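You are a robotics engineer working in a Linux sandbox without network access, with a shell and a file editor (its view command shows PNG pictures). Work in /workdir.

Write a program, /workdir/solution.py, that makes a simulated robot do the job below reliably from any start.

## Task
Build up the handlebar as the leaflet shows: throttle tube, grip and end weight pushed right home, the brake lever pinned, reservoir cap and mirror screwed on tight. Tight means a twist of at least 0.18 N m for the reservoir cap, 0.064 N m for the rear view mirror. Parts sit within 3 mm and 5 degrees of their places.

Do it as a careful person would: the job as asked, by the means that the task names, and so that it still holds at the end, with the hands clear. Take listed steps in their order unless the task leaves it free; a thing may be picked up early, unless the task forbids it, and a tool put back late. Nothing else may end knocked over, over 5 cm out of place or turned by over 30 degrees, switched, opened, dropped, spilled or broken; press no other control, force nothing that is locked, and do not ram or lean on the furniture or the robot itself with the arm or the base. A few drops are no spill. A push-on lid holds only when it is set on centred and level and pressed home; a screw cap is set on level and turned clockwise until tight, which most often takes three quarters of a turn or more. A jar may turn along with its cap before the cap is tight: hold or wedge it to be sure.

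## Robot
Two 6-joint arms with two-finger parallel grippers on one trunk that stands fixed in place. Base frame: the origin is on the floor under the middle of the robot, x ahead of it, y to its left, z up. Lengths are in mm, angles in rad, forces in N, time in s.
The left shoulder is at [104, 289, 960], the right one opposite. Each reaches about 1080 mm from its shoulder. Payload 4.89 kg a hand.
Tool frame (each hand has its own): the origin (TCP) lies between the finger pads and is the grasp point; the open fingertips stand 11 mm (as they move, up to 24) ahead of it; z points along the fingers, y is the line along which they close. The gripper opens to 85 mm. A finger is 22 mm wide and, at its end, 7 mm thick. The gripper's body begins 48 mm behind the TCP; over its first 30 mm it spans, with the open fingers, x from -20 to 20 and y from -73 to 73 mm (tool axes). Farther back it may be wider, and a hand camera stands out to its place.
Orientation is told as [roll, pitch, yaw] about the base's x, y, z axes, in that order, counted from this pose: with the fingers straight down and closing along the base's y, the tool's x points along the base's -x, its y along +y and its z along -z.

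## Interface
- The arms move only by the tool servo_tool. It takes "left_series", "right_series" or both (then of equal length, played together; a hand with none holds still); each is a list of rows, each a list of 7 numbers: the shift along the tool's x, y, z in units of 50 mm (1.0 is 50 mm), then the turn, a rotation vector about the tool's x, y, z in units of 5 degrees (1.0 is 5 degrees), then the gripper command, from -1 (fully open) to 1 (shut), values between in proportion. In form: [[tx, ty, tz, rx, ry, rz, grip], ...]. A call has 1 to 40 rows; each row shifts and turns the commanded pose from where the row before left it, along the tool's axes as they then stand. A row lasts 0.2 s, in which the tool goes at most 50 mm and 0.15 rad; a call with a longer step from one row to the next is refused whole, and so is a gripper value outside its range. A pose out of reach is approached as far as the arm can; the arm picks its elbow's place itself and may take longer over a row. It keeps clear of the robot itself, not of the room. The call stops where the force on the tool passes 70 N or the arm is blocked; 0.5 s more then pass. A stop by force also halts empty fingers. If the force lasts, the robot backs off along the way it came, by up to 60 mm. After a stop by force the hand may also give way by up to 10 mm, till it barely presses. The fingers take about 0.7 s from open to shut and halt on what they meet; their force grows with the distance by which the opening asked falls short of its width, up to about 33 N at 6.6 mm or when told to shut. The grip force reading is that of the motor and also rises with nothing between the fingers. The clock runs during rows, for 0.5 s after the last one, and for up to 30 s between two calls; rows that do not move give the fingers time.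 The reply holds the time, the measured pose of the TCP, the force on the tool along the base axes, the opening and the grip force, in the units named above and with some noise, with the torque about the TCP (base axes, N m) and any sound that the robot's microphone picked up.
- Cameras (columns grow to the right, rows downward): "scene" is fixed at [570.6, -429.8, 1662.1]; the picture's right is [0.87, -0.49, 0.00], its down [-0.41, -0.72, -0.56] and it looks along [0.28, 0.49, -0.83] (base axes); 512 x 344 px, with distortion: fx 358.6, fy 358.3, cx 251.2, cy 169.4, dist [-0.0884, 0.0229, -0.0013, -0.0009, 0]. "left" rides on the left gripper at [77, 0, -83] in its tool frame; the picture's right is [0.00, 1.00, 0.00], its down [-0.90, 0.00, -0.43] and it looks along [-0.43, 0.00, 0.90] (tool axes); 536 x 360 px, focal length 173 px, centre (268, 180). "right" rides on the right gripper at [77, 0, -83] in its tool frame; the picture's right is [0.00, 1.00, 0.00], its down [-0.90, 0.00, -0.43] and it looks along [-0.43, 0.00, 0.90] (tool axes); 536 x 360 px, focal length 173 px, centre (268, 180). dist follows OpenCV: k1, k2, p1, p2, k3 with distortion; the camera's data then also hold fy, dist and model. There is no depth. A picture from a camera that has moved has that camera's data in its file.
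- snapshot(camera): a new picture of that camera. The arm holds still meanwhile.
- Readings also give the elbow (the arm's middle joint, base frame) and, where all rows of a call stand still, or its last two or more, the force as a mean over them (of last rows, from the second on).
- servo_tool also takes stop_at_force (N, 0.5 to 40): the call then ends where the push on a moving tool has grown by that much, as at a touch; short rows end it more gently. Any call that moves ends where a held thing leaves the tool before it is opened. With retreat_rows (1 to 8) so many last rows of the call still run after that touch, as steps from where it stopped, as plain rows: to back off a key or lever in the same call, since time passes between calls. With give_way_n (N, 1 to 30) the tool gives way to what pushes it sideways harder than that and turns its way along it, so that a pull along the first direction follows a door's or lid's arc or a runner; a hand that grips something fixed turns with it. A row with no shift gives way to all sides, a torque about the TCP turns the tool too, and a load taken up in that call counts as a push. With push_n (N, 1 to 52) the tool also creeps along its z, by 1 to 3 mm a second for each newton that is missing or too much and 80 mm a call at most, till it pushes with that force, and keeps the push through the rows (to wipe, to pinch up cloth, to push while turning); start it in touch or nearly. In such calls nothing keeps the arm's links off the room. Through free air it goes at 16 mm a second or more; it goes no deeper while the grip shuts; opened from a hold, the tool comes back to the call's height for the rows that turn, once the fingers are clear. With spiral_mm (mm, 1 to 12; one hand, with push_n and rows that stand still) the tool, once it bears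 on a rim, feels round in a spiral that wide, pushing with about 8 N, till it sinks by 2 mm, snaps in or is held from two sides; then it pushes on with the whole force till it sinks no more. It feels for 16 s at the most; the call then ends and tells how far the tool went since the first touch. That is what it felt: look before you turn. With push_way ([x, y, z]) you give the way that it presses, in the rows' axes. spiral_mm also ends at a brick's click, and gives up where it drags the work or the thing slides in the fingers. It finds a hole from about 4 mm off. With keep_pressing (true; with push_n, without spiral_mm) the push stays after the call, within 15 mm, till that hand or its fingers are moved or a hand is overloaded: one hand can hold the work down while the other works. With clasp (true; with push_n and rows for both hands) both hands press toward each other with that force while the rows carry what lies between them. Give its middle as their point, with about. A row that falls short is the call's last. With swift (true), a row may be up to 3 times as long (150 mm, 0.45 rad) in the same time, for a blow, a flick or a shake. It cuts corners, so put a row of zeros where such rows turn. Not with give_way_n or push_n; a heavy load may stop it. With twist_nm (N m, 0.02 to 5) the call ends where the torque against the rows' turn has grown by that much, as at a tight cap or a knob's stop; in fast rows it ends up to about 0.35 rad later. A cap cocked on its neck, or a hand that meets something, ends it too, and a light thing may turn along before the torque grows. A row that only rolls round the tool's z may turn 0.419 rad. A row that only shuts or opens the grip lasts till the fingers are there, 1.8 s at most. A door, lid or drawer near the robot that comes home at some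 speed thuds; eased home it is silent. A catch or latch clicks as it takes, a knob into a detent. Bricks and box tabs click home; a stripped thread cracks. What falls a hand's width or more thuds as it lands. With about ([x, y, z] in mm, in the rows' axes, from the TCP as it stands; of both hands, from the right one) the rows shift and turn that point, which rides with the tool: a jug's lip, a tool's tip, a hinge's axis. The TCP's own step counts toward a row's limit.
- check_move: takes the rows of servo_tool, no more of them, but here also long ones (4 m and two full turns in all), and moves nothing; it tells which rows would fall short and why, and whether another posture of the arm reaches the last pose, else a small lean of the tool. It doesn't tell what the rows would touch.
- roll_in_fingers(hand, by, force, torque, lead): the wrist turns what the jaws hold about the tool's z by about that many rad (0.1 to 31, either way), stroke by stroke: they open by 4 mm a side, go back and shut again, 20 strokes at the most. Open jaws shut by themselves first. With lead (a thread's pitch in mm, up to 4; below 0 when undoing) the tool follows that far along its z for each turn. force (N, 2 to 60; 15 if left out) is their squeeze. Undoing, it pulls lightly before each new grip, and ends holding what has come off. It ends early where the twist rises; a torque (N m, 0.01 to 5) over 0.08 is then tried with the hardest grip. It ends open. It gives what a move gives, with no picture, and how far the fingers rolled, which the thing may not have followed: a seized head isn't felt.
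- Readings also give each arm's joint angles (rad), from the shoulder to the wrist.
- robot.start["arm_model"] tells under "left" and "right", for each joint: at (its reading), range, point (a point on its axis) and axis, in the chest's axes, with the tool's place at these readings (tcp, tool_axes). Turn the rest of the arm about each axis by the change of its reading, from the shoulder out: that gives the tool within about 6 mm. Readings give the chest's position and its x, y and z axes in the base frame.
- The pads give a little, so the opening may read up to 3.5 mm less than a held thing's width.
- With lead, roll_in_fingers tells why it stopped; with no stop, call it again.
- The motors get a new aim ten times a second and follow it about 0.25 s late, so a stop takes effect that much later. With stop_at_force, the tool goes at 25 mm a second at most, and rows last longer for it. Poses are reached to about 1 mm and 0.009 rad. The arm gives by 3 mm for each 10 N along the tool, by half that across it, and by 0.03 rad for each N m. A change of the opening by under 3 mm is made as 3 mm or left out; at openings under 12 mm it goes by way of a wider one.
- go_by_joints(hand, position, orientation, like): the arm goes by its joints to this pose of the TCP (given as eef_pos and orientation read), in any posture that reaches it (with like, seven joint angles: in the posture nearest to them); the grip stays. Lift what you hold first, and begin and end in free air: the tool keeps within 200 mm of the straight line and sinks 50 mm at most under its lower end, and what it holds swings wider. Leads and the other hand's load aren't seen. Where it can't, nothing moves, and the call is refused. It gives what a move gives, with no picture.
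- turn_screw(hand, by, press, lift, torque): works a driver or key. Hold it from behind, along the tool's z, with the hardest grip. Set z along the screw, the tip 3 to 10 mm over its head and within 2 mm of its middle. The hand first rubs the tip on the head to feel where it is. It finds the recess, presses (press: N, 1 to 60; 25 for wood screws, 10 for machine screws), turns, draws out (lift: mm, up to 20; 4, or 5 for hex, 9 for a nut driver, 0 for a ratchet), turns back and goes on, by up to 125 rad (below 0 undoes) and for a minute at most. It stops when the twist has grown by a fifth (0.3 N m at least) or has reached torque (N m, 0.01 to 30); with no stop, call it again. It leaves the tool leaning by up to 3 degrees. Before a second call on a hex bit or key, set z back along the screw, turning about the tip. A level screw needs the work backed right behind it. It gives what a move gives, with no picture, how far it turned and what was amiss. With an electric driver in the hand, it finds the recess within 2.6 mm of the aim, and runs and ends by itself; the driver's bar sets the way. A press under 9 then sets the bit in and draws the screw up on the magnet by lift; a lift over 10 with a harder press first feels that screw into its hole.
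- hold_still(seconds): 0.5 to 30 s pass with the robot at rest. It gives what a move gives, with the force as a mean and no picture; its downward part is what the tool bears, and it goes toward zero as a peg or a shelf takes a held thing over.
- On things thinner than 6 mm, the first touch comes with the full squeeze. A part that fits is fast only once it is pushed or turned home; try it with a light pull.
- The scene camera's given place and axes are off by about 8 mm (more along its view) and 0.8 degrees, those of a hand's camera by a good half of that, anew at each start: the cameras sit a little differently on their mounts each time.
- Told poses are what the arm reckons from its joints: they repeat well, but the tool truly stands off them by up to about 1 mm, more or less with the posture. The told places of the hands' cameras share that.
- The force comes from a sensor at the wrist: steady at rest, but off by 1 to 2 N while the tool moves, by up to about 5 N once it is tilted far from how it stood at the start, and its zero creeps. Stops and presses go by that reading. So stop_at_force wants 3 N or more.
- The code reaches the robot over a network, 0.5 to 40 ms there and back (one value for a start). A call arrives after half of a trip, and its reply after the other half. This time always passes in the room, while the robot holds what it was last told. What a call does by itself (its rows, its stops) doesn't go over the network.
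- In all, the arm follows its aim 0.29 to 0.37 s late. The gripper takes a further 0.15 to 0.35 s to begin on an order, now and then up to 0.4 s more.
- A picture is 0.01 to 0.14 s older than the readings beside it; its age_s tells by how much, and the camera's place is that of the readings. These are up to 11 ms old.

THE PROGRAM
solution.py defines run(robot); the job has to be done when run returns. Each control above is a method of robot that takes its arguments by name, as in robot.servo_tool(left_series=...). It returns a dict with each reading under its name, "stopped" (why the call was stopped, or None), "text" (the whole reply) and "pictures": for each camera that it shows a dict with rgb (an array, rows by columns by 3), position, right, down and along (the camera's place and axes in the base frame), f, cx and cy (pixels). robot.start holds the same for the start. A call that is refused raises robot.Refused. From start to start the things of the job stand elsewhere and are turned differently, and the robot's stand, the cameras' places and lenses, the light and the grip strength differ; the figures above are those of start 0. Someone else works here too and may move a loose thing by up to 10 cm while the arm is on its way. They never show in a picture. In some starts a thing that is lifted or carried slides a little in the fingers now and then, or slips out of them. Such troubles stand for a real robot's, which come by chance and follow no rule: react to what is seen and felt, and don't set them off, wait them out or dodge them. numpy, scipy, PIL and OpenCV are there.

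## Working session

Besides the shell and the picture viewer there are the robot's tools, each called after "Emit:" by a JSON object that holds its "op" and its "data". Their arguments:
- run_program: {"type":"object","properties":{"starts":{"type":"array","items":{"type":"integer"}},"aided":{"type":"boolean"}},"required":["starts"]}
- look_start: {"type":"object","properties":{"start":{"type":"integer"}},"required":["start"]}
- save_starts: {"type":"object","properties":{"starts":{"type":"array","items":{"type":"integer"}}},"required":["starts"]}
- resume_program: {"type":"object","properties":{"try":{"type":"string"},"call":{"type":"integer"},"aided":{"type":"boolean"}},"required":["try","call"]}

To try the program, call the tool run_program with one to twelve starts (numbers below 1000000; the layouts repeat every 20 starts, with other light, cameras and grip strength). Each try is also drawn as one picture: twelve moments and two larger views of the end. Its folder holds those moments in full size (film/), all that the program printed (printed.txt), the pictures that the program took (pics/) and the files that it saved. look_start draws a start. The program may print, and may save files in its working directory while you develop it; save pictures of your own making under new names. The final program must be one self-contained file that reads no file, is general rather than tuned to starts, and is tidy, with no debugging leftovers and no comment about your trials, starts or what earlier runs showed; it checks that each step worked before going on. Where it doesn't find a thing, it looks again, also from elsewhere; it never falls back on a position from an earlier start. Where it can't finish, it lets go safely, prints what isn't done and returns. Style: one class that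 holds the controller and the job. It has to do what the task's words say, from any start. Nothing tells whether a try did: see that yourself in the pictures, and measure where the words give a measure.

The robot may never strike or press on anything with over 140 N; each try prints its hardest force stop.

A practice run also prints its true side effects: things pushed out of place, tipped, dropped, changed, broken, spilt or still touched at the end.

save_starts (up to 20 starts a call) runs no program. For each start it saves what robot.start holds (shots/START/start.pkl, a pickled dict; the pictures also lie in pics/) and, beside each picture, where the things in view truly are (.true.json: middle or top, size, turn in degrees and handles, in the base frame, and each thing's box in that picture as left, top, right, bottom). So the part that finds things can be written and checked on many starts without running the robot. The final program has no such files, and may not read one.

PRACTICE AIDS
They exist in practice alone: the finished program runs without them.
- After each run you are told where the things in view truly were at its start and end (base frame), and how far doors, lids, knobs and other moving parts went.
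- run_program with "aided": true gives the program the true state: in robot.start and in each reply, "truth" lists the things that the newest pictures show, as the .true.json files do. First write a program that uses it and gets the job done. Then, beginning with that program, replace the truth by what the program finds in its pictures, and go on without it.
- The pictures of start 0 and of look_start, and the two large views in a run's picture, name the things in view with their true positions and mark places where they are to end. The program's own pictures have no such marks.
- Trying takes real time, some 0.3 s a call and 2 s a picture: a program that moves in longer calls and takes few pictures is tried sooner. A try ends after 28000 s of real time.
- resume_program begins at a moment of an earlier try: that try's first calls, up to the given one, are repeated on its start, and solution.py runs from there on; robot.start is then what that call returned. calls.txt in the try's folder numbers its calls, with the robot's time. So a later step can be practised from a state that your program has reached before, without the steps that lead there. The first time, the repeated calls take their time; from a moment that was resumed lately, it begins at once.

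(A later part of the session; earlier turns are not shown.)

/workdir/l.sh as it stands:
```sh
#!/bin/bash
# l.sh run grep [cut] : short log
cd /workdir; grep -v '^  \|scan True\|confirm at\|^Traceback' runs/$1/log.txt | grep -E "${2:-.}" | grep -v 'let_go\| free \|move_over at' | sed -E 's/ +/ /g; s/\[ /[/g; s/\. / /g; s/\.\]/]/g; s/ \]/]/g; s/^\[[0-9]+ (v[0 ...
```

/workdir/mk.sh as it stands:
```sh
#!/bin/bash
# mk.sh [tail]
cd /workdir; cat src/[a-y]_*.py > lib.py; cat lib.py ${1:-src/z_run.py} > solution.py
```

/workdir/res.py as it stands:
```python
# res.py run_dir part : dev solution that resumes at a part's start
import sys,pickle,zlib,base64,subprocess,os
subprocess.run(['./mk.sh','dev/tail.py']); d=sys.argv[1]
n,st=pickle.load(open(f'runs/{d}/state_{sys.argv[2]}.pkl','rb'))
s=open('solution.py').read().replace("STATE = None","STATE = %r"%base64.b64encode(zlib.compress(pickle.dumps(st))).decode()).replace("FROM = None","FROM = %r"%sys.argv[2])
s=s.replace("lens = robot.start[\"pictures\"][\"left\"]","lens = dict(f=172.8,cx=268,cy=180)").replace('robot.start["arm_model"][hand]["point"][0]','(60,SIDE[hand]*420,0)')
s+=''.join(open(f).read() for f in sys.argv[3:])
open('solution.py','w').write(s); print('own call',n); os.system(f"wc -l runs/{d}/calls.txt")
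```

```bash
cd /workdir; sed -n 188,205p runs/068_start62/log.txt | cut -c1-150; echo; grep -n "nudge\|locate" runs/068_start66/log.txt | tail -22 | cut -c1-150; sed -n 478,492p runs/068_start62/calls.txt | cut -c1-120
```

```text
[489 v177 1125s] cap nudge at [ 93.6 149.1  16.4] tilt 12 s.63/73,.78/61,.62/73
[502 v183 1150s] cap locate at [ 98.4 117.1  16.9] tilt 12 s.69/90,.69/89,.70/89 ERR [-0.3 -1.9  1.6] tilt 13
[502 v183 1150s] cap move_over False at [ 98.4 117.1  16.9] tilt 12 s.69/90,.69/89,.70/89 ERR [-0.3 -1.9  1.6] tilt 13
[502 v183 1150s] cap hand_over False at [ 98.4 117.1  16.9] tilt 12 s.69/90,.69/89,.70/89 ERR [-0.3 -1.9  1.6] tilt 13
[502 v183 1150s] cap move_over False at [ 98.4 117.1  16.9] tilt 12 s.69/90,.69/89,.70/89 ERR [-0.3 -1.9  1.6] tilt 13
[502 v183 1150s] cap nudge FAILED no hand can take the cap as it lies at [ 98.4 117.1  16.9] tilt 12 s.69/90,.69/89,.70/89 ERR [-0.3 -1.9  1.6] tilt 1
[502 v183 1150s] cap free at [ 98.4 117.1  16.9] tilt 12 s.69/90,.69/89,.70/89 ERR [-0.3 -1.9  1.6] tilt 13
[502 v183 1150s] cap free at [ 98.4 117.1  16.9] tilt 12 s.69/90,.69/89,.70/89 ERR [-0.3 -1.9  1.6] tilt 13
[503] MISS right [0.1 2.7 1.9] 23
[510 v186 1190s] cap locate at [ 98.4 117.2  16.5] tilt 12 s.67/87,.70/87,.69/87 ERR [-0.3 -1.9  1.2] tilt 13
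[510 v186 1190s] cap move_over False at [ 98.4 117.2  16.5] tilt 12 s.67/87,.70/87,.69/87 ERR [-0.3 -1.9  1.2] tilt 13
[510 v186 1190s] cap hand_over False at [ 98.4 117.2  16.5] tilt 12 s.67/87,.70/87,.69/87 ERR [-0.3 -1.9  1.2] tilt 13
[510 v186 1190s] cap move_over False at [ 98.4 117.2  16.5] tilt 12 s.67/87,.70/87,.69/87 ERR [-0.3 -1.9  1.2] tilt 13
[510 v186 1190s] cap nudge FAILED no hand can take the cap as it lies at [ 98.4 117.2  16.5] tilt 12 s.67/87,.70/87,.69/87 ERR [-0.3 -1.9  1.2] tilt 1
[510 v186 1190s] cap free at [ 98.4 117.2  16.5] tilt 12 s.67/87,.70/87,.69/87 ERR [-0.3 -1.9  1.2] tilt 13
[510 v186 1190s] cap free at [ 98.4 117.2  16.5] tilt 12 s.67/87,.70/87,.69/87 ERR [-0.3 -1.9  1.2] tilt 13
[517 v189 1226s] cap locate at [ 98.5 117.3  16.6] tilt 12 s.69/87,.71/87,.71/86 ERR [-0.3 -1.7  1.4] tilt 13
[517 v189 1226s] cap move_over False at [ 98.5 117.3  16.6] tilt 12 s.69/87,.71/87,.71/86 ERR [-0.3 -1.7  1.4] tilt 13

70:[180 v66 393s] pin locate at [ 212.9 -120.6   -7.3] tilt 79 s.46/48,.53/48,.66/48 ERR [-0.1 -0.3  0.2] tilt 80
81:[209 v76 473s] pin locate at [-105.7   12.3   17.3] tilt 180 s.83/42,.51/27,.59/42 ERR [0.3 0.6 0.7] tilt 180
82:[215 v79 483s] lever locate at [ 107.7 -235.5   16.1] tilt 0 s.75/164,.58/173,.67/159 ERR [ 0.7 -0.2 -0.5] tilt 0
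95:[244 v88 536s] lever locate off [-0.   0.   0.6] 1.8 s.65/138,.68/152,.65/142 ERR [0.3 0.6 0.4] tilt 2
97:[250 v91 548s] pin locate at [-105.6   12.1   17.2] tilt 180 s.80/42,.53/25,.57/41 ERR [0.4 0.5 0.6] tilt 180
106:[267 v97 602s] pin locate at [-105.5   12.4   17.6] tilt 179 s.83/42,.56/27,.58/39 ERR [0.5 0.8 1. ] tilt 180
107:[273 v100 611s] lever locate off [ 0.9  0.3 -0.6] 1.6 s.65/139,.67/150,.64/141 ERR [ 0.9  0.9 -0.4] tilt 2
109:[279 v103 623s] lever locate off [ 0. -0.  0.] 0.0 s.65/139,.67/150,.64/141 ERR [0.6 0.6 2.1] tilt 2
118:[296 v109 676s] lever locate off [ 0. -0.  0.] 0.0 s.65/139,.67/150,.64/141 ERR [0.6 0.6 2.1] tilt 2
119:[302 v112 686s] lever locate off [ 0.7  0.3 -0.4] 1.6 s.63/141,.64/153,.63/145 ERR [ 0.9  1.  -0.3] tilt 2
121:[308 v115 698s] lever locate off [-0. -0. -0.] 0.0 s.63/141,.64/153,.63/145 ERR [0.6 0.8 2. ] tilt 2
132:[328 v121 759s] lever locate off [-0. -0. -0.] 0.0 s.63/141,.64/153,.63/145 ERR [0.6 0.8 2. ] tilt 2
133:[334 v124 768s] lever locate off [ 1.4  0.4 -1.1] 1.4 s.64/139,.67/154,.64/141 ERR [ 1.3  0.5 -0.2] tilt 2
135:[340 v127 781s] lever locate off [0. 0. 0.] 0.0 s.64/139,.67/154,.64/141 ERR [0.9 0.2 2.3] tilt 2
146:[361 v133 842s] lever locate off [0. 0. 0.] 0.0 s.64/139,.67/154,.64/141 ERR [0.9 0.2 2.3] tilt 2
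147:[367 v136 851s] lever locate off [ 1.4  0.7 -1.2] 1.3 s.65/136,.64/154,.65/140 ERR [ 0.9  1.1 -0.2] tilt 2
149:[373 v139 863s] lever locate off [0. 0. 0.] 0.0 s.65/136,.64/154,.65/140 ERR [0.6 0.5 2.1] tilt 2
158:[390 v145 913s] lever locate off [0. 0. 0.] 0.0 s.65/136,.64/154,.65/140 ERR [0.6 0.5 2.1] tilt 2
159:[396 v148 922s] lever locate off [ 1.5  0.5 -1.4] 1.3 s.65/141,.69/156,.66/137 ERR [ 0.8  0.9 -0.2] tilt 2
161:[402 v151 935s] lever locate off [0. 0. 0.] 0.0 s.65/141,.69/156,.66/137 ERR [0.5 0.6 2.3] tilt 2
171:[420 v157 988s] lever locate off [0. 0. 0.] 0.0 s.65/141,.69/156,.66/137 ERR [0.5 0.6 2.3] tilt 2
172:[426 v160 998s] lever locate off [ 1.6  0.7 -1.5] 1.2 s.65/136,.65/152,.67/134 ERR [ 1.1  0.9 -0.2] tilt 2
478 1081.2 s snapshot
479 1086.4 s servo_tool
480 1086.4 s snapshot
481 1089.5 s servo_tool
482 1089.6 s snapshot
483 1092.6 s servo_tool
484 1092.7 s snapshot
485 1114.7 s servo_tool
486 1117.6 s servo_tool
487 1120.6 s servo_tool
488 1123.3 s servo_tool
489 1125.1 s servo_tool
490 1128.2 s servo_tool
491 1128.2 s snapshot
492 1131.9 s servo_tool
```

```bash
cd /workdir; echo "TO='diaphragm'" > /tmp/to.py; python3 res.py 068_start66 pin /tmp/to.py; grep -n "robot.start" src/*.py
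```

```text
428 runs/068_start66/calls.txt
own call 243
src/d_motion.py:8:        self.reply = dict(robot.start)
src/d_motion.py:9:        self.lens = robot.start["pictures"]["left"]
src/d_motion.py:10:        self.shoulders = {hand: carry(shift(robot.start["chest position"]), robot.start["arm_model"][hand]["point"][0])
```

Emit:
{"op": "resume_program", "data": {"try": "068_start66", "call": 243, "aided": true}}

```text
start 66: the program ran to its end; ended at 770 s after 96 calls; force stops 0; side effects: none; picture: runs/070_start66/film.png
truly, at the start (base frame, mm): throttle tube middle [709.0, -288.0, 782.0], turned -39.0 degrees; rubber grip middle [709.0, 200.0, 786.0], turned -120.0 degrees; bar end weight middle [689.0, -126.0, 776.0], turned -92.0 degrees; brake lever middle [911.0, -265.0, 770.0], turned -90.0 degrees; pivot pin middle [960.0, -124.0, 760.0], turned -147.0 degrees; rubber diaphragm middle [642.0, 260.0, 760.0], turned 79.0 degrees; diaphragm plate middle [843.0, 317.0, 759.0], turned -171.0 degrees; reservoir cap middle [864.0, 249.0, 763.0], turned 152.0 degrees; rear view mirror middle [929.0, 265.0, 835.0], turned -90.0 degrees; handlebar board middle [804.0, -30.0, 761.0], turned -90.0 degrees; handlebar middle [819.0, -4.0, 812.0], turned -90.0 degrees
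truly, at the end (base frame, mm): rubber grip middle [804.0, -86.0, 833.0], turned 169.0 degrees; bar end weight middle [804.0, -145.0, 833.0], turned 89.0 degrees; brake lever middle [855.0, -50.0, 832.0], turned -90.0 degrees; pivot pin middle [844.0, 20.0, 839.0], turned -56.0 degrees; rubber diaphragm middle [642.0, 260.0, 760.0], turned 79.0 degrees; diaphragm plate middle [843.0, 317.0, 759.0], turned -171.0 degrees; reservoir cap middle [864.0, 249.0, 763.0], turned 152.0 degrees; rear view mirror middle [929.0, 265.0, 835.0], turned -90.0 degrees
Stopped: dev stop. Not done: diaphragm, plate, cap, mirror.
```

```bash
cd /workdir; ./l.sh 070_start66 'locate|nudge|FAILED|feed|press|STOP' 140
```

```text
v3 pin locate at [-105.8 12.3 17.2] tilt 180 s.79/42,.58/25,.58/43 ERR [0.2 0.7 0.6] tilt 180
v3 pin nudge at [-105.8 12.3 17.2] tilt 180 s.79/42,.58/25,.58/43
v6 pin locate at [-129.4 15.9 7.1] tilt 90 s.81/45,.73/41,.64/43 ERR [0.6 0.3 -0.4] tilt 90
v9 lever locate off [1 0.4 -0.7] 1.6 s.65/140,.69/153,.64/142 ERR [1 1.1 -0.4] tilt 2
v12 lever locate off [0 0 0] 0.0 s.65/140,.69/153,.64/142 ERR [0.6 0.8 2.2] tilt 2
v19 lever locate off [0 0 0] 0.0 s.65/140,.69/153,.64/142 ERR [0.6 0.8 2.2] tilt 2
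v22 lever locate off [0.7 0.3 -0.4] 1.6 s.63/139,.64/152,.62/146 ERR [0.7 0.7 -0.2] tilt 2
v25 lever locate off [-0 0 0] 0.0 s.63/139,.64/152,.62/146 ERR [0.5 0.4 2.2] tilt 2
v33 lever feed True off [-0 -0 0] 0.0 s.63/139,.64/152,.62/146
v36 lever locate off [-0 0 0] 0.0 s.63/139,.64/152,.62/146 ERR [-0 -0.4 2.7] tilt 2
```

```bash
cd /workdir; cat src/a_geo.py src/b_shapes.py
```

```text
"""Builds up a motorcycle handlebar with two arms and their hand cameras.

Lengths are in mm and poses are 4 x 4 matrices. Every thing is a list of convex solids, which serve
to find it in pictures, to tell what hides it and to keep the hands clear of it.
"""
from collections import Counter, namedtuple
from contextlib import contextmanager, suppress
from functools import lru_cache
from itertools import islice, product
from types import SimpleNamespace

import cv2
import numpy as np
from scipy.ndimage import gaussian_filter1d
from scipy.spatial import ConvexHull
from scipy.spatial.transform import Rotation

X, Y, Z = np.eye(3)
Solid = namedtuple("Solid", "points planes ends sides colour middle reach")


def unit(vector):
    return np.asarray(vector, float) / np.linalg.norm(vector)


def shift(*offset):
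    pose = np.eye(4)
    pose[:3, 3] = np.hstack(offset)
    return pose


def frame(origin, z, x):
    """The pose at origin with this z axis and its x axis as near to x as can be."""
    z = unit(z)
    x = unit(x - z * np.dot(x, z))
    pose = shift(origin)
    pose[:3, :3] = np.column_stack([x, np.cross(z, x), z])
    return pose


def inverse(pose):
    return np.linalg.inv(pose)


def carry(pose, points):
    return np.asarray(points, float) @ pose[:3, :3].T + pose[:3, 3]


def angle(a, b):
    return np.degrees(np.arccos(np.clip(unit(a) @ unit(b), -1, 1)))


def turn_of(pose):
    """A pose's rotation vector in degrees."""
    return Rotation.from_matrix(pose[:3, :3]).as_rotvec(degrees=True)


def twist(turn, about=(0, 0, 0)):
    """The turn by a rotation vector in degrees."""
    pose = np.eye(4)
    pose[:3, :3] = cv2.Rodrigues(np.radians(turn, dtype=float))[0]
    pose[:3, 3] = about - pose[:3, :3] @ about
    return pose


def swing(old, new):
    """The least rotation vector that turns the one direction into the other."""
    axis = np.cross(old, new)
    return axis / (np.linalg.norm(axis) + 1e-12) * angle(old, new)


def solid(points, colour=None):
    """The convex hull of points. An edge is its two ends and the planes of the faces that meet in it."""
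    points = np.asarray(points, float)
    hull = ConvexHull(points)
    faces, corners = np.nonzero(hull.neighbors > np.arange(hull.nsimplex)[:, None])
    ends = points[hull.simplices[faces[:, None], (corners[:, None] + (1, 2)) % 3]]
    sides = hull.equations[np.column_stack([faces, hull.neighbors[faces, corners]])]
    bent = np.abs(sides[:, 0] - sides[:, 1]).max(1) > 1e-4
    middle = (points.min(0) + points.max(0)) / 2
    return Solid(points[hull.vertices], np.unique(hull.equations.round(4), axis=0), ends[bent], sides[bent], colour,
                 middle, np.linalg.norm(points - middle, axis=1).max())


def block(xs, ys, zs, colour=None):
    return solid(list(product(xs, ys, zs)), colour)


def ring(middle, axis, radius, count=32):
    across = unit(np.cross(axis, X if abs(unit(axis)[0]) < 0.9 else Y))
    turns = np.arange(count)[:, None] * 2 * np.pi / count
    return middle + radius * (np.cos(turns) * across + np.sin(turns) * np.cross(unit(axis), across))


def rod(start, end, radius, colour=None, count=32):
    axis = np.subtract(end, start)
    return solid(np.vstack([ring(start, axis, radius, count), ring(end, axis, radius, count)]), colour)


def capsule(start, end, radius, colour=None):
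    ways = np.array([unit(way) for way in product((-1, 0, 1), repeat=3) if any(way)]) * radius
    return solid(np.vstack([start + ways, end + ways]), colour)


def turned(colour, *profile):
    """A solid of revolution about z, from pairs of height and radius."""
    return solid(np.vstack([ring(Z * height, Z, radius) for height, radius in profile]), colour)


def rounded(corners, radius, axis, ends, colour=None):
    """A slab along an axis whose outline runs round circles at these corners."""
    return solid(np.vstack([ring(corner + axis * end, axis, radius, 24) for corner in corners for end in ends]), colour)


def distance(piece, points):
    """How far points (in the solid's frame) lie outside a solid at the least; below 0 inside."""
    return (points @ piece.planes[:, :3].T + piece.planes[:, 3]).max(-1)


def gap_to(pose, shape, points):
    """The least distance of some points from a shape at a pose."""
    local = carry(inverse(pose), points)
    return min(distance(piece, local).min() for piece in shape)


def entry(piece, eye, ways):
    """How far sight lines from eye (unit vectors, in the solid's frame) run till they meet a solid."""
    lengths = np.full(len(ways), np.inf)
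    along = np.maximum(ways @ (piece.middle - eye), 0)
    near = np.sum((piece.middle - eye) ** 2) - along ** 2 < piece.reach ** 2
    if near.any():
        slope = ways[near] @ piece.planes[:, :3].T
        cut = -(piece.planes[:, :3] @ eye + piece.planes[:, 3]) / np.where(slope == 0, 1e-9, slope)
        first, last = np.where(slope < 0, cut, 0).max(1), np.where(slope >= 0, cut, np.inf).min(1)
        lengths[near] = np.where(first < last, first, np.inf)
    return lengths


def sight(eye, ways, scenery, colours=None):
    """How far one sees along these lines; 0 where one would look for a colour against that same colour."""
    lengths = np.full(len(ways), 1e4)
    for pose, shape in scenery:
        local_eye, local_ways = carry(inverse(pose), eye), ways @ pose[:3, :3]
        for piece in shape:
            met = entry(piece, local_eye, local_ways)
            if colours is not None and piece.colour:
                met[np.isfinite(met) & (colours == piece.colour)] = 0
            lengths = np.minimum(lengths, met)
    return lengths


def hidden(eye, points, scenery, colours=None):
    lengths = np.linalg.norm(points - eye, axis=1)
    return sight(eye, (points - eye) / lengths[:, None], scenery, colours) < lengths - 4


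def fill(shape, spacing, depth=np.inf):
    """Points spread through the solids of a shape, down to this depth under their surface."""
    clouds = []
    for piece in shape:
        gap = max(spacing, piece.reach / 12)
        lines = [np.linspace(low, high, int((high - low) / gap) + 2)
                 for low, high in zip(piece.points.min(0), piece.points.max(0))]
        grid = np.stack(np.meshgrid(*lines), -1).reshape(-1, 3)
        outside = distance(piece, grid)
        clouds += [grid[(outside < 0.01) & (outside > -depth)], piece.points[::len(piece.points) // 24 + 1]]
    return np.vstack(clouds)


def silhouette(piece, eye, gap):
    """Points on a solid's outline as seen from eye, gap rad apart, and the outward normals there."""
    facing = piece.sides[..., :3] @ eye + piece.sides[..., 3] > 0
    starts, ends = piece.ends[facing[:, 0] != facing[:, 1]].transpose(1, 0, 2)
    normals = np.cross(starts - eye, ends - starts)
    lengths = np.linalg.norm(normals, axis=1) + 1e-9
    normals *= (np.sign(((starts - piece.middle) * normals).sum(1)) / lengths)[:, None]
    marks = np.r_[0, np.cumsum(lengths / (((starts + ends) / 2 - eye) ** 2).sum(1))]
    gap = max(gap, marks[-1] / 300)
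    spots = np.interp(np.arange(gap / 2, marks[-1], gap), marks, np.arange(len(marks)))
    edge = spots.astype(int)
    return starts[edge] + (ends - starts)[edge] * (spots - edge)[:, None], normals[edge]



def sample(image, pixels):
    """An image's values at an array of pixel places."""
    places = pixels.reshape(-1, 2).astype(np.float32)
    grid = np.resize(places, (len(places) // 1024 + 1, 1024, 2))
    values = cv2.remap(image, grid, None, cv2.INTER_LINEAR, borderMode=cv2.BORDER_REPLICATE)
    return values.reshape(-1, *image.shape[2:])[:len(places)].reshape(pixels.shape[:-1] + image.shape[2:])

# The robot. A hand's solids are given in its tool frame.
HANDS = ("left", "right")
OTHER = {"left": "right", "right": "left"}
SIDE = {"left": 1, "right": -1}
DOWN = frame((0, 0, 0), -Z, -X)
UPPER_ARM, FOREARM, ARM_OFFSET, KNUCKLE, WRIST, ARM_RADIUS = 425, 392, 134, 100, 242, 60
CAMERA = frame((77, 0, -83), (-0.4308, 0, 0.9024), Y)


def fingertip(opening):
    """How far the fingertips stand ahead of the TCP."""
    return np.sqrt(57.15 ** 2 - (opening / 2 - 5.2) ** 2) - 33.15


@lru_cache(maxsize=None)
def hand_shape(opening):
    gap, tip = opening / 2, fingertip(opening)
    crank = np.radians(39.2 - 46 * opening / 85)
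    elbow = (30.6 + 31.7 * np.cos(crank), -84 + 31.7 * np.sin(crank))

    def link(side, half, radius, *joints):
        return rounded([np.array([0, side * y, z]) for y, z in joints], radius, X, (-half, half), "black")

    pieces = []
    for side in (-1, 1):
        pieces += [block((-11, 11), (side * gap, side * (gap + 7.5)), (tip - 38, tip), "black"),
                   block((-7, 7), (side * (gap + 4), side * (gap + 11)), (tip - 42, tip - 5), "black"),
                   link(side, 13.5, 6, (gap + 7.7, tip - 44.5), (gap + 25.7, tip - 51)),
                   link(side, 19.5, 6, (13.2, -78), (gap + 7.7, tip - 44.5)),
                   link(side, 13.5, 7, (gap + 25.7, tip - 51), elbow, (30.6, -84))]
    palm = solid([*product((-19, 19), (-20, 20), (-49,)), *product((-26, 26), (-42, 42), (-78, -104))], "black")
    return pieces + [palm, rod(Z * -102, Z * -200, 39, count=12), block((-58, -30), (-19, 19), (-118, -80)),
                     block((36, 96), (-15, 15), (-116, -81))]


@lru_cache(maxsize=None)
def hand_points(opening):
    return fill(hand_shape(opening), 7, depth=4)


# The jig has its origin on the board under the bar, which points to -y; the board has it in the middle of its top.
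# A part has its origin at its leading end, and its z points back along the way that it goes on.
BAR = Z * 80
PIVOT = np.array([40, 50.3, 80])
RESERVOIR = np.array([43.8, 110.2, 0])
BOSS = np.array([0, 74, 0])
LEVER_LINE = [np.array([x, y, 0]) for x, y in ((6.5, -10), (12.4, -23.4), (21.6, -59.5), (20, -109.6), (26, -143.2))]
SHAPES = {
    "board": [block((-165, 165), (-360, 360), (-14, 0), "wood")],
    "holders": [rod((125, -110, 0), (125, -110, 23.3), 7.7, "brown", 12), rod((125, 290, 0), (125, 290, 27.5), 13.5, "brown", 12),
                block((-128, -102), (-120, -106), (0, 7), "brown"), block((-128, -102), (-79, -73), (0, 17), "brown"),
                *(block((-116, -74), (y - 3, y + 3), (0, 23), "brown") for y in (187, 264)),
                *(block((-113, -77), (y - 3, y + 3), (0, 22), "brown") for y in (-298, -217)),
                *(block((82, 132), (y - 3, y + 3), (0, 11.5), "brown") for y in (-267, -177))],
    "bench": [block((-215, 700), (-1000, 1000), (-100, -14))],
    "leaflet": [solid([*product((-96, 96), (-210, 210), (0,)), (0, -210, 265), (0, 210, 265)], "white")],
    "jig": [rounded([np.array([x, y, 0]) for x in (-40, 70) for y in (-32, 162)], 8.2, Z, (0.7, 9.1), "blue"),
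            block((-16.3, 16.3), (136.5, 165.5), (9, 96), "blue"),
            rod(BAR + Y * -117.8, BAR + Y * 167, 11, "steel"),
            rod(BAR + Y * 11, BAR + Y * 42.7, 21, "black"),
            block((-6.4, 6.4), (19.5, 33.7), (100, 106), "red"),
            block((-25, -19), (20.5, 33), (74.5, 84), "yellow"),
            rod(BAR + Y * 63, BAR + Y * 85, 16.5, "black"),
            rod(BOSS + Z * 90, BOSS + Z * 113, 9, "black"),
            block((25.6, 53), (23.8, 62), (71, 75.3), "black"),
            block((25.8, 53), (37.2, 62.4), (84.6, 89.4), "black"),
            block((10, 44), (63, 83), (72, 88), "black"),
            rod((40, 62, 80), (40, 128, 80), 11.2, "black"),
            rod(RESERVOIR + Z * 88, RESERVOIR + Z * 116.2, 21.2, "white")],
    "tube": [turned("white", (5.5, 13), (125, 13)), turned("white", (0, 17), (5.5, 17))],
    "grip": [turned("black", (4, 17.5), (118.3, 17.5)), turned("black", (0, 21.3), (4, 21.3))],
    "weight": [turned("red", (34, 14.8), (56, 14.8), (60, 12)), turned("steel", (0.5, 7.2), (2.5, 8.5), (34, 8.5))],
    "lever": [*(rounded(ends, 5.65, Z, (-4.1, 4.1), "steel") for ends in zip(LEVER_LINE, LEVER_LINE[1:])),
              block((-11, 11), (-11, 11), (-4.1, 4.1), "steel"), capsule(LEVER_LINE[-1], LEVER_LINE[-1], 8.5, "steel")],
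    "pin": [turned("yellow", (21, 6.1), (31.7, 6.1)), turned("yellow", (0, 2), (0.6, 2.6), (21, 2.6))],
    "diaphragm": [turned("black", (9, 19.7), (11.6, 19.7)), turned("black", (0, 15), (2, 17), (9, 17))],
    "plate": [turned("yellow", (8, 18.8), (11.2, 18.8)), turned("yellow", (0, 12), (8, 12))],
    "cap": [turned("black", (0.5, 23.5), (2.5, 25), (16.5, 25), (17.6, 24))],
    "mirror": [rounded([np.array([0, y, z]) for y in (-19, 29) for z in (128.6, 137)], 23.8, X, (-7.8, 7.8), "black"),
               turned("black", (30, 4), (85, 4)), rod((0, 0, 85), (0, 4, 106), 4, "black"),
               turned("steel", (0, 4.5), (11, 4.5)), turned("steel", (11, 7), (30, 7))],
}

# Colours as logarithms against the board's wood: red over green, blue over green, and the range of green.
COLOURS = {"wood": (0, 0, -0.7, 0.3), "bench": (-0.38, 0.15, -0.9, 0.2), "blue": (-0.36, 0.5, -1.5, -0.05),
           "steel": (-0.15, 0.29, -0.6, 0.8), "black": (-0.11, 0.27, -3, -0.6), "white": (-0.12, 0.2, -0.3, 0.9),
           "red": (0.95, 0.12, -1.9, -0.2), "yellow": (0, -0.72, -0.9, 0.65), "brown": (0.2, -0.27, -2.4, -0.3)}


def colour_maps(rgb, wood):
    """How well each pixel fits each colour, from 0 to 1, given how the board's wood looks in this picture."""
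    seen = np.log(rgb + np.float32(20))
    misfits = {}
    for name, (red, blue, darkest, brightest) in COLOURS.items():
        green = np.clip(np.arange(256), wood[1] * np.exp(darkest), wood[1] * np.exp(brightest))
        shades = np.minimum(green[:, None] * wood / wood[1] * np.exp([red, 0, blue]), 255)
        off = seen - np.log(shades + 20).astype(np.float32)[rgb[..., 1].astype(int)]
        spread = np.hypot((0.06, 0.09), np.multiply((red, blue), 0.17)).astype(np.float32)
        misfits[name] = np.sum(((off[..., ::2] - off[..., 1:2]) / spread) ** 2, -1) + (off[..., 1] / 0.2) ** 2
    least = np.minimum(np.min(list(misfits.values()), 0), 12)
    return {name: 1 / (1 + np.maximum(misfit - least, 0) ** 2 / 9) for name, misfit in misfits.items()}
```

```bash
cd /workdir; cat src/e_vision.py; ./mk.sh; awk 'length>125{print FILENAME": "FNR": "length}' src/*.py | tr '\n' ';'; python3 -m pyflakes solution.py 2>&1 | head
```

```text
    # ---- Pictures

    def snap(self, hand):
        """A view: the hand camera's picture, with the arms as they stand."""
        rgb = self.robot.snapshot(camera=hand)["pictures"][hand]["rgb"].astype(np.float32)
        tools = {side: self.tool(side) for side in HANDS}
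        arms = [(tools[hand], hand_shape(round(self.width(hand)))[:-3])]
        arms += self.arm(OTHER[hand], tools[OTHER[hand]], self.width(OTHER[hand]))
        return SimpleNamespace(rgb=rgb, camera=hand, tools=tools, arms=arms, pose=tools[hand], middle=np.zeros(3),
                               hand=None, maps=None)

    def eye(self, view):
        return view.pose @ self.mounts[view.camera].pose

    def project(self, view, points):
        """The pixels of points, their depths, and which of them lie in the picture."""
        local = carry(inverse(self.eye(view)), points)
        depth = np.maximum(local[..., 2], 1)
        centre = np.array([self.lens["cx"], self.lens["cy"]]) - 0.5
        pixels = local[..., :2] / depth[..., None] * self.lens["f"] + centre
        return pixels, depth, (depth > 15) & (np.abs(pixels - centre) < centre - 4).all(-1)

    def scenery(self, view, ignore=()):
        return view.arms + [(self.where(thing, view), SHAPES[name]) for name, thing in self.things.items()
                            if name not in ignore]

    def colours(self, view):
        """A view's colour maps, for which the board in it tells the exposure and the colour cast."""
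        if view.maps is None:
            spots = carry(self.things["board"].pose, np.mgrid[-150:151:12, -348:349:12, :1].reshape(3, -1).T)
            pixels, _, shown = self.project(view, spots)
            shown &= ~hidden(self.eye(view)[:3, 3], spots, self.scenery(view))
            if shown.sum() > 30:
                self.wood[view.camera] = np.median(sample(view.rgb, pixels[shown]), 0)
            view.maps = colour_maps(view.rgb, self.wood[view.camera])
        return view.maps

    # ---- Fitting shapes to pictures

    def outline(self, thing, view):
        """The visible points of a thing's outline, their outward normals and their colours."""
        pose, eye = self.where(thing, view), self.eye(view)[:3, 3]
        shape = SHAPES[thing.name]
        if thing.name == "jig":
            shape = shape + [piece for name in sorted(self.done & SLID) for piece in mounted(name)]
        pieces = [piece for piece in shape if piece.colour]
        rims = [silhouette(piece, carry(inverse(pose), eye), 0.012) for piece in pieces]
        points = carry(pose, np.vstack([rim[0] for rim in rims]))
        normals = np.vstack([rim[1] for rim in rims]) @ pose[:3, :3].T
        colours = np.repeat([piece.colour for piece in pieces], [len(rim[0]) for rim in rims])
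        _, depth, shown = self.project(view, points)
        beside = points + normals * depth[:, None] * 0.008
        scenery = self.scenery(view, [thing.name]) + [(pose, shape)]
        shown[shown] = ~hidden(eye, beside[shown], scenery, colours[shown])
        return points[shown], normals[shown], colours[shown]

    def edges(self, view, points, normals, colours, span):
        """Seeks the edges across outline points, up to span pixels off.

        Gives their offsets in pixels, how plain they are from 0 to 1, and the pixels that a millimetre makes.
        """
        pixels, depth, _ = self.project(view, points)
        across = (normals @ self.eye(view)[:3, :3])[:, :2]
        scale = self.lens["f"] / depth / np.linalg.norm(across, axis=1)
        across /= np.linalg.norm(across, axis=1)[:, None]
        offsets = np.arange(-span - 3, span + 3.1, 0.5)
        lines = pixels[:, None] + across[:, None] * offsets[:, None]
        beside = across[:, None, ::-1] * (0.8, -0.8)
        profile = np.mean([sample(view.rgb, lines + beside * side) for side in (-1, 0, 1)], 0)
        match = np.zeros(lines.shape[:2])
        for colour in set(colours):
            match[colours == colour] = sample(self.colours(view)[colour], lines[colours == colour])
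        match = gaussian_filter1d(match, 1.5, 1)
        steep = np.linalg.norm(gaussian_filter1d(np.log(profile + 20), 1.5, 1, order=1), axis=2)
        peak = (steep[:, 6:-6] >= steep[:, 5:-7]) & (steep[:, 6:-6] >= steep[:, 7:-5])
        plain = peak * np.minimum(steep[:, 6:-6] / 0.05, 1) * (0.1 + 0.9 * match[:, 2:-10]) * (1 - 0.7 * match[:, 10:-2])
        best = (plain * steep[:, 6:-6] ** 0.25 * np.exp(-0.5 * (offsets[6:-6] / span) ** 2)).argmax(1)
        rows = np.arange(len(points))
        window = profile[rows[:, None], best[:, None] + np.arange(2, 11)]
        rise = np.maximum(np.diff(np.einsum("nsc,nc->ns", window, window[:, -1] - window[:, 0])), 0) ** 2
        fine = rise @ np.arange(-1.75, 2, 0.5) / (rise.sum(1) + 1e-9)
        return offsets[best + 6] + fine, plain[rows, best], scale

    def fit(self, views, loose, spans=(6, 4, 2, 2)):
        """Moves things, camera mounts and views till the outlines lie on the pictures' edges.

        loose lists them, each with how far it is likely to be off: three shifts and three turns, along the axes
        of its hand if it rides on one. Each thing gets a score for each view, from 0 to 1, and the count of its
        outline's points in that view.
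        """
        slot = {id(item): slice(6 * index, 6 * index + 6) for index, (item, _) in enumerate(loose)}
        stiffness = 1 / np.concatenate([slack for _, slack in loose]) ** 2
        moved = np.zeros(len(stiffness))
        things = [item for item, _ in loose if hasattr(item, "name")]
        for span in spans:
            slopes, offsets, weights = [np.zeros((0, len(moved)))], [[]], [[]]
            for thing in things:
                thing.scores, thing.counts = np.zeros((2, len(views)))
            for (index, view), thing in product(enumerate(views), things):
                points, normals, colours = self.outline(thing, view)
                if not len(points):
                    continue
                offset, plain, scale = self.edges(view, points, normals, colours, span)
                thing.scores[index], thing.counts[index] = np.mean(plain * np.exp(-offset ** 2 / 2)), len(points)
                slope = np.zeros((len(points), len(moved)))
                for item, sign in ((thing, 1), (self.mounts[view.camera], -1), (view, -1)):
                    if id(item) in slot:
                        axes = view.tools[item.hand][:3, :3] if item.hand else np.eye(3)
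                        levers = np.cross(points - carry(self.where(item, view), item.middle), normals)
                        slope[:, slot[id(item)]] = np.hstack([normals @ axes, np.radians(levers @ axes)]) * sign
                slopes.append(slope * scale[:, None])
                offsets.append(offset)
                weights.append(plain)
            slopes, offsets, weights = np.vstack(slopes), np.concatenate(offsets), np.concatenate(weights)
            step = np.zeros(len(moved))
            for tolerance in np.geomspace(span, span / 4, 5):
                weighted = slopes.T * weights / (1 + ((offsets - slopes @ step) / tolerance) ** 2)
                step = np.linalg.solve(weighted @ slopes + np.diag(stiffness), weighted @ offsets - stiffness * moved)
            moved += step
            for item, _ in loose:
                change = step[slot[id(item)]]
                item.pose = shift(change[:3]) @ twist(change[3:], carry(item.pose, item.middle)) @ item.pose

    @staticmethod
    def score(thing):
        return (thing.scores @ thing.counts) / (thing.counts.sum() + 10)

    def viewpoint(self, hand, points, toward, gap=170, side=None):
        """Takes a view of points from gap mm off, as near to the direction toward as reach, room and sight allow."""
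        target, obstacles = points.mean(0), self.obstacles(hand)
        blinds = [(pose, shape) for pose, shape in obstacles if gap_to(pose, shape, target) > 0]
        side = self.tool(hand)[:3, 0] if side is None else side
        ways = [unit(toward), Z, *(way for lean in np.radians((20, 35, 50, 65, 75))
                                   for way in ring(Z * np.cos(lean), Z, np.sin(lean), 12))]
        rolls = {roll: twist(Z * roll) @ twist(Y * 8) @ shift(-CAMERA[:3, 3]) for roll in range(-180, 180, 30)}
        choices = []
        for way in ways:
            cost = angle(way, toward) + 150 * hidden(target + way * gap, points, blinds).mean()
            for far in (1, 1.4, 1.9):
                eye = frame(target + way * gap * far, -way, side + 1e-3)
                choices += [(cost + 60 * far + abs(roll) / 4, eye @ tool) for roll, tool in rolls.items()]
        tools = (tool for _, tool in sorted(choices, key=lambda choice: choice[0]) if tool[2, 2] < -0.15
                 and self.spare(hand, [tool]) > 10 and self.clearance(hand, [tool], self.width(hand), obstacles) >= 25)
        for tool in islice(tools, 6):
            way = self.route(hand, tool)
            if way:
                self.go(hand, tool, way)
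                return self.snap(hand)
        raise RuntimeError(f"the {hand} hand finds no place to look from")

    # ---- Finding things

    def sight_map(self, view, scenery, colour=None):
        """For every second pixel of a view, how far it sees."""
        rows, columns = np.mgrid[:view.rgb.shape[0]:2, :view.rgb.shape[1]:2] + 0.5
        ways = np.stack([columns - self.lens["cx"], rows - self.lens["cy"], np.full(rows.shape, self.lens["f"])], -1)
        eye = self.eye(view)
        ways = (ways / np.linalg.norm(ways, axis=-1, keepdims=True)).reshape(-1, 3) @ eye[:3, :3].T
        return cv2.erode(sight(eye[:3, 3], ways, scenery, colour).reshape(rows.shape).astype(np.float32), None)

    def gather(self, points, layers):
        """The sum of what some views' maps show at points, and the number of the views that see them."""
        total, count = np.zeros((2, *points.shape[:-1]))
        for view, image, sights in layers:
            pixels, _, shown = self.project(view, points)
            shown &= sample(sights, pixels / 2) > np.linalg.norm(points - self.eye(view)[:3, 3], axis=-1) - 10
            total += shown * sample(image, pixels)
            count += shown
        return total, count

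    def find_board(self, views):
        """The pose where an oblong of the board's size stands out most in red against what lies round it."""
        layers = [(view, np.log((view.rgb[..., 0] + 20) / (view.rgb[..., 1] + 20)), self.sight_map(view, view.arms))
                  for view in views]
        grid = np.mgrid[-700:701:10, -900:901:10, :1].transpose(1, 2, 3, 0)[:, :, 0]
        found = []
        for height, yaw in product(range(660, 870, 15), range(-45, 46, 5)):
            plane = shift(750, 0, height) @ twist(Z * yaw)
            inner, outer = (cv2.boxFilter(np.dstack(self.gather(carry(plane, grid), layers)), -1, size, normalize=False)
                            for size in ((71, 33), (79, 41)))
            rim = outer - inner
            level = outer[..., 0] / (outer[..., 1] + 1)
            contrast = (inner[..., 0] - level * inner[..., 1]) / np.sqrt(inner[..., 1] + rim[..., 1] + 500)
            found.append((contrast.max(), plane @ shift(grid.reshape(-1, 3)[contrast.argmax()])))
        return max(found, key=lambda entry_: entry_[0])[1]

    def find_leaflet(self, views):
        """Guesses at the leaflet behind the board: where its face would be white just inside its border, and not outside."""
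        layers = [(view, self.colours(view)["white"], self.sight_map(view, self.scenery(view, ["bench"]))) for view in views]
        rise, along = np.mgrid[-25:295:10, -700:701:10]
        face = np.dstack([96 * (rise / 265 - 1), along, rise])
        found = []
        for x, yaw in product(range(260, 480, 10), range(-27, 28, 3)):
            pose = self.things["board"].pose @ shift(x, 0, BENCH) @ twist(Z * yaw)
            total, count = self.gather(carry(pose, face), layers)
            outer, whole, inner = (np.convolve((total - 0.35 * count)[cut:len(rise) - cut].sum(0), np.ones(49 - 2 * cut), "same")
                                   for cut in (0, 3, 6))
            contrast = 2 * whole - outer - inner
            found.append((contrast.max(), pose @ shift(Y * along[0, contrast.argmax()])))
        found.sort(key=lambda entry_: -entry_[0])
        return [placed("leaflet", pose, (20, 20, 1, 0.3, 0.3, 5)) for _, pose in found[:4]]

    def likeness(self, name, views, centre, extent, top, spacing):
        """A grid round centre in the board's frame, and a function that tells how much points in it look like a colour.

        What is seen against the leaflet's drawings or against the floor tells nothing.
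        """
        board = self.things["board"].pose
        x, y, _ = carry(inverse(board), centre)
        low, high = np.array([max(x - extent[0], BENCH_EDGE), y - extent[1], BENCH + 1]), (x + extent[0], y + extent[1], top)
        grid = np.stack(np.meshgrid(*map(np.arange, low, high, [spacing] * 3), indexing="ij"), -1)
        volumes = {}
        for colour in landmarks(name)[1]:
            leaflet = [(self.things["leaflet"].pose, [piece._replace(colour=colour) for piece in SHAPES["leaflet"]])]
            sights = [self.sight_map(view, self.scenery(view, [name]) + leaflet, colour) for view in views]
            layers = [(view, self.colours(view)[colour], far * (far < 3000)) for view, far in zip(views, sights)]
            total, seen = self.gather(carry(board, grid), layers)
            volumes[colour] = (total + 0.1) / (seen + 0.5)

        def evidence(points, colour):
            cells = np.moveaxis(((points - low) / spacing + 0.5).astype(int), -1, 0)
            return volumes[colour].flat[np.ravel_multi_index(cells, grid.shape[:3], mode="clip")]

        return grid, evidence

    def search(self, name, views, centre, extent, spacing, vain=()):
        """Guesses at how a thing rests within extent of centre, by the colours in some views, away from vain spots."""
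        board, (anchor, marks) = self.things["board"].pose, landmarks(name)
        rests = [shift(Z * (level - lowest(name, turn))) @ turn for turn, level, _, _ in RESTS[name]]
        top = max(carry(rest, cloud(name))[:, 2].max() for rest in rests) + 10
        grid, evidence = self.likeness(name, views, centre, extent, top, spacing)
        guesses = []
        for rest, (_, _, yaws, slack) in zip(rests, RESTS[name]):
            spots = grid[:, :, 0].reshape(-1, 3) * (1, 1, 0) + Z * carry(rest, anchor)[2]
            for spot in vain:
                spots = spots[np.linalg.norm((carry(board, spots) - spot)[:, :2], axis=1) > 30]
            spots = spots[np.argsort(-evidence(spots, SHAPES[name][0].colour))[:800]]
            poses = [twist(Z * yaw) @ shift(-carry(rest, anchor)) @ rest for yaw in np.arange(yaws) * 360 / yaws]
            chances = np.array([sum(evidence(spots[:, None] + carry(pose, rows[:, :3]), colour) @ rows[:, 3]
                                    for colour, rows in marks.items()) for pose in poses])
            for _ in range(3):
                yaw, spot = np.unravel_index(chances.argmax(), chances.shape)
                guesses.append((chances.max(), placed(name, board @ shift(spots[spot]) @ poses[yaw], slack)))
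                alike = np.cos((np.arange(yaws) - yaw) * 2 * np.pi / yaws) > 0.7
                chances[np.ix_(alike, np.linalg.norm(spots - spots[spot], axis=1) < 20)] = 0
        best = max(chance for chance, _ in guesses)
        return [thing for chance, thing in guesses if chance > max(0.6 * best, 0.1)]

    def tumble(self, name, views, centre, extent, spacing):
        """Guesses at a thing that lies anyhow within extent of centre: random poses that climb to a better likeness."""
        marks, middle, random = landmarks(name)[1], cloud(name).mean(0), np.random.default_rng(0)
        grid, evidence = self.likeness(name, views, centre, extent, 135, spacing)

        def chances(axes, spots):
            return sum(evidence(spots[..., None, :] + (rows[:, :3] - middle) @ axes.swapaxes(-1, -2), colour) @ rows[:, 3]
                       for colour, rows in marks.items())

        colour, spots = SHAPES[name][0].colour, grid.reshape(-1, 3)
        spots = random.choice(spots[np.argsort(-evidence(spots, colour))[:len(cloud(name)) * 8]], 30000)
        inside = random.choice(marks[colour][marks[colour][:, 3] > 0, :3], len(spots)) - middle
        axes = Rotation.from_quat(random.normal(size=(len(spots), 4))).as_matrix()
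        spots -= np.einsum("nij,nj->ni", axes, inside)
        best = np.argsort(-chances(axes, spots))[:60]
        for size in np.geomspace(14, 1.5, 24):
            steps = random.normal(0, size, (60, 40, 6)) * (np.arange(40) > 0)[:, None]
            turned_by = Rotation.from_rotvec(steps[..., :3].reshape(-1, 3), degrees=True).as_matrix().reshape(60, 40, 3, 3)
            axes, spots = turned_by @ axes[best][:, None], spots[best][:, None] + steps[..., 3:] / 2
            found = chances(axes, spots)
            best = np.arange(60), found.argmax(1)
        poses = [frame(spot, turn[:, 2], turn[:, 0]) @ shift(-middle) for turn, spot in zip(axes[best], spots[best])]
        poses = [poses[index] for index in np.argsort(-found[best]) if name != "cap" or poses[index][2, 2] > -0.2]
        return [placed(name, self.things["board"].pose @ pose) for pose in poses[:20]]

    def borne(self, thing):
        """Whether a thing would lie on something, neither hanging in the air nor sunk into the board or the bench."""
        points = carry(thing.pose, cloud(thing.name))
        gaps = {name: gap_to(self.where(other), SHAPES[name], points) for name, other in self.things.items()
                if name != thing.name}
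        return min(gaps.values()) < 2.5 and min(gaps["board"], gaps["bench"]) > -2.5

    def settle(self, guesses, views, span, least=FOUND):
        """Takes the guess at a thing's pose that best fits some views, and tells whether any is good enough.

        A guess is favoured where something bears the thing, and more where that settles its tilt.
        """
        def merit(thing):
            return self.score(thing) + 0.06 * (thing.slack[3] <= 1) + 0.12 * (thing.hand is None and self.borne(thing))

        for spans, keep in (((span, 3), 4), ((2, 2), 1)):
            for thing in guesses:
                self.fit(views, [(thing, thing.slack)], spans)
            guesses = sorted(guesses, key=merit, reverse=True)[:keep]
        if guesses and self.score(guesses[0]) >= least:
            self.things[guesses[0].name] = guesses[0]
            return True
        return False
src/b_shapes.py: 51: 130;src/c_parts.py: 77: 139;src/c_parts.py: 84: 130;src/e_vision.py: 197: 129;src/f_plan.py: 80: 126;src/f_plan.py: 104: 129;src/g_job.py: 36: 127;src/g_job.py: 61: 132;src/g_job.py: 79: 133;src/g_job.py: 86: 136;src/g_job.py: 182: 132;src/g_job.py: 407: 127;
python3.13: No module named pyflakes
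```

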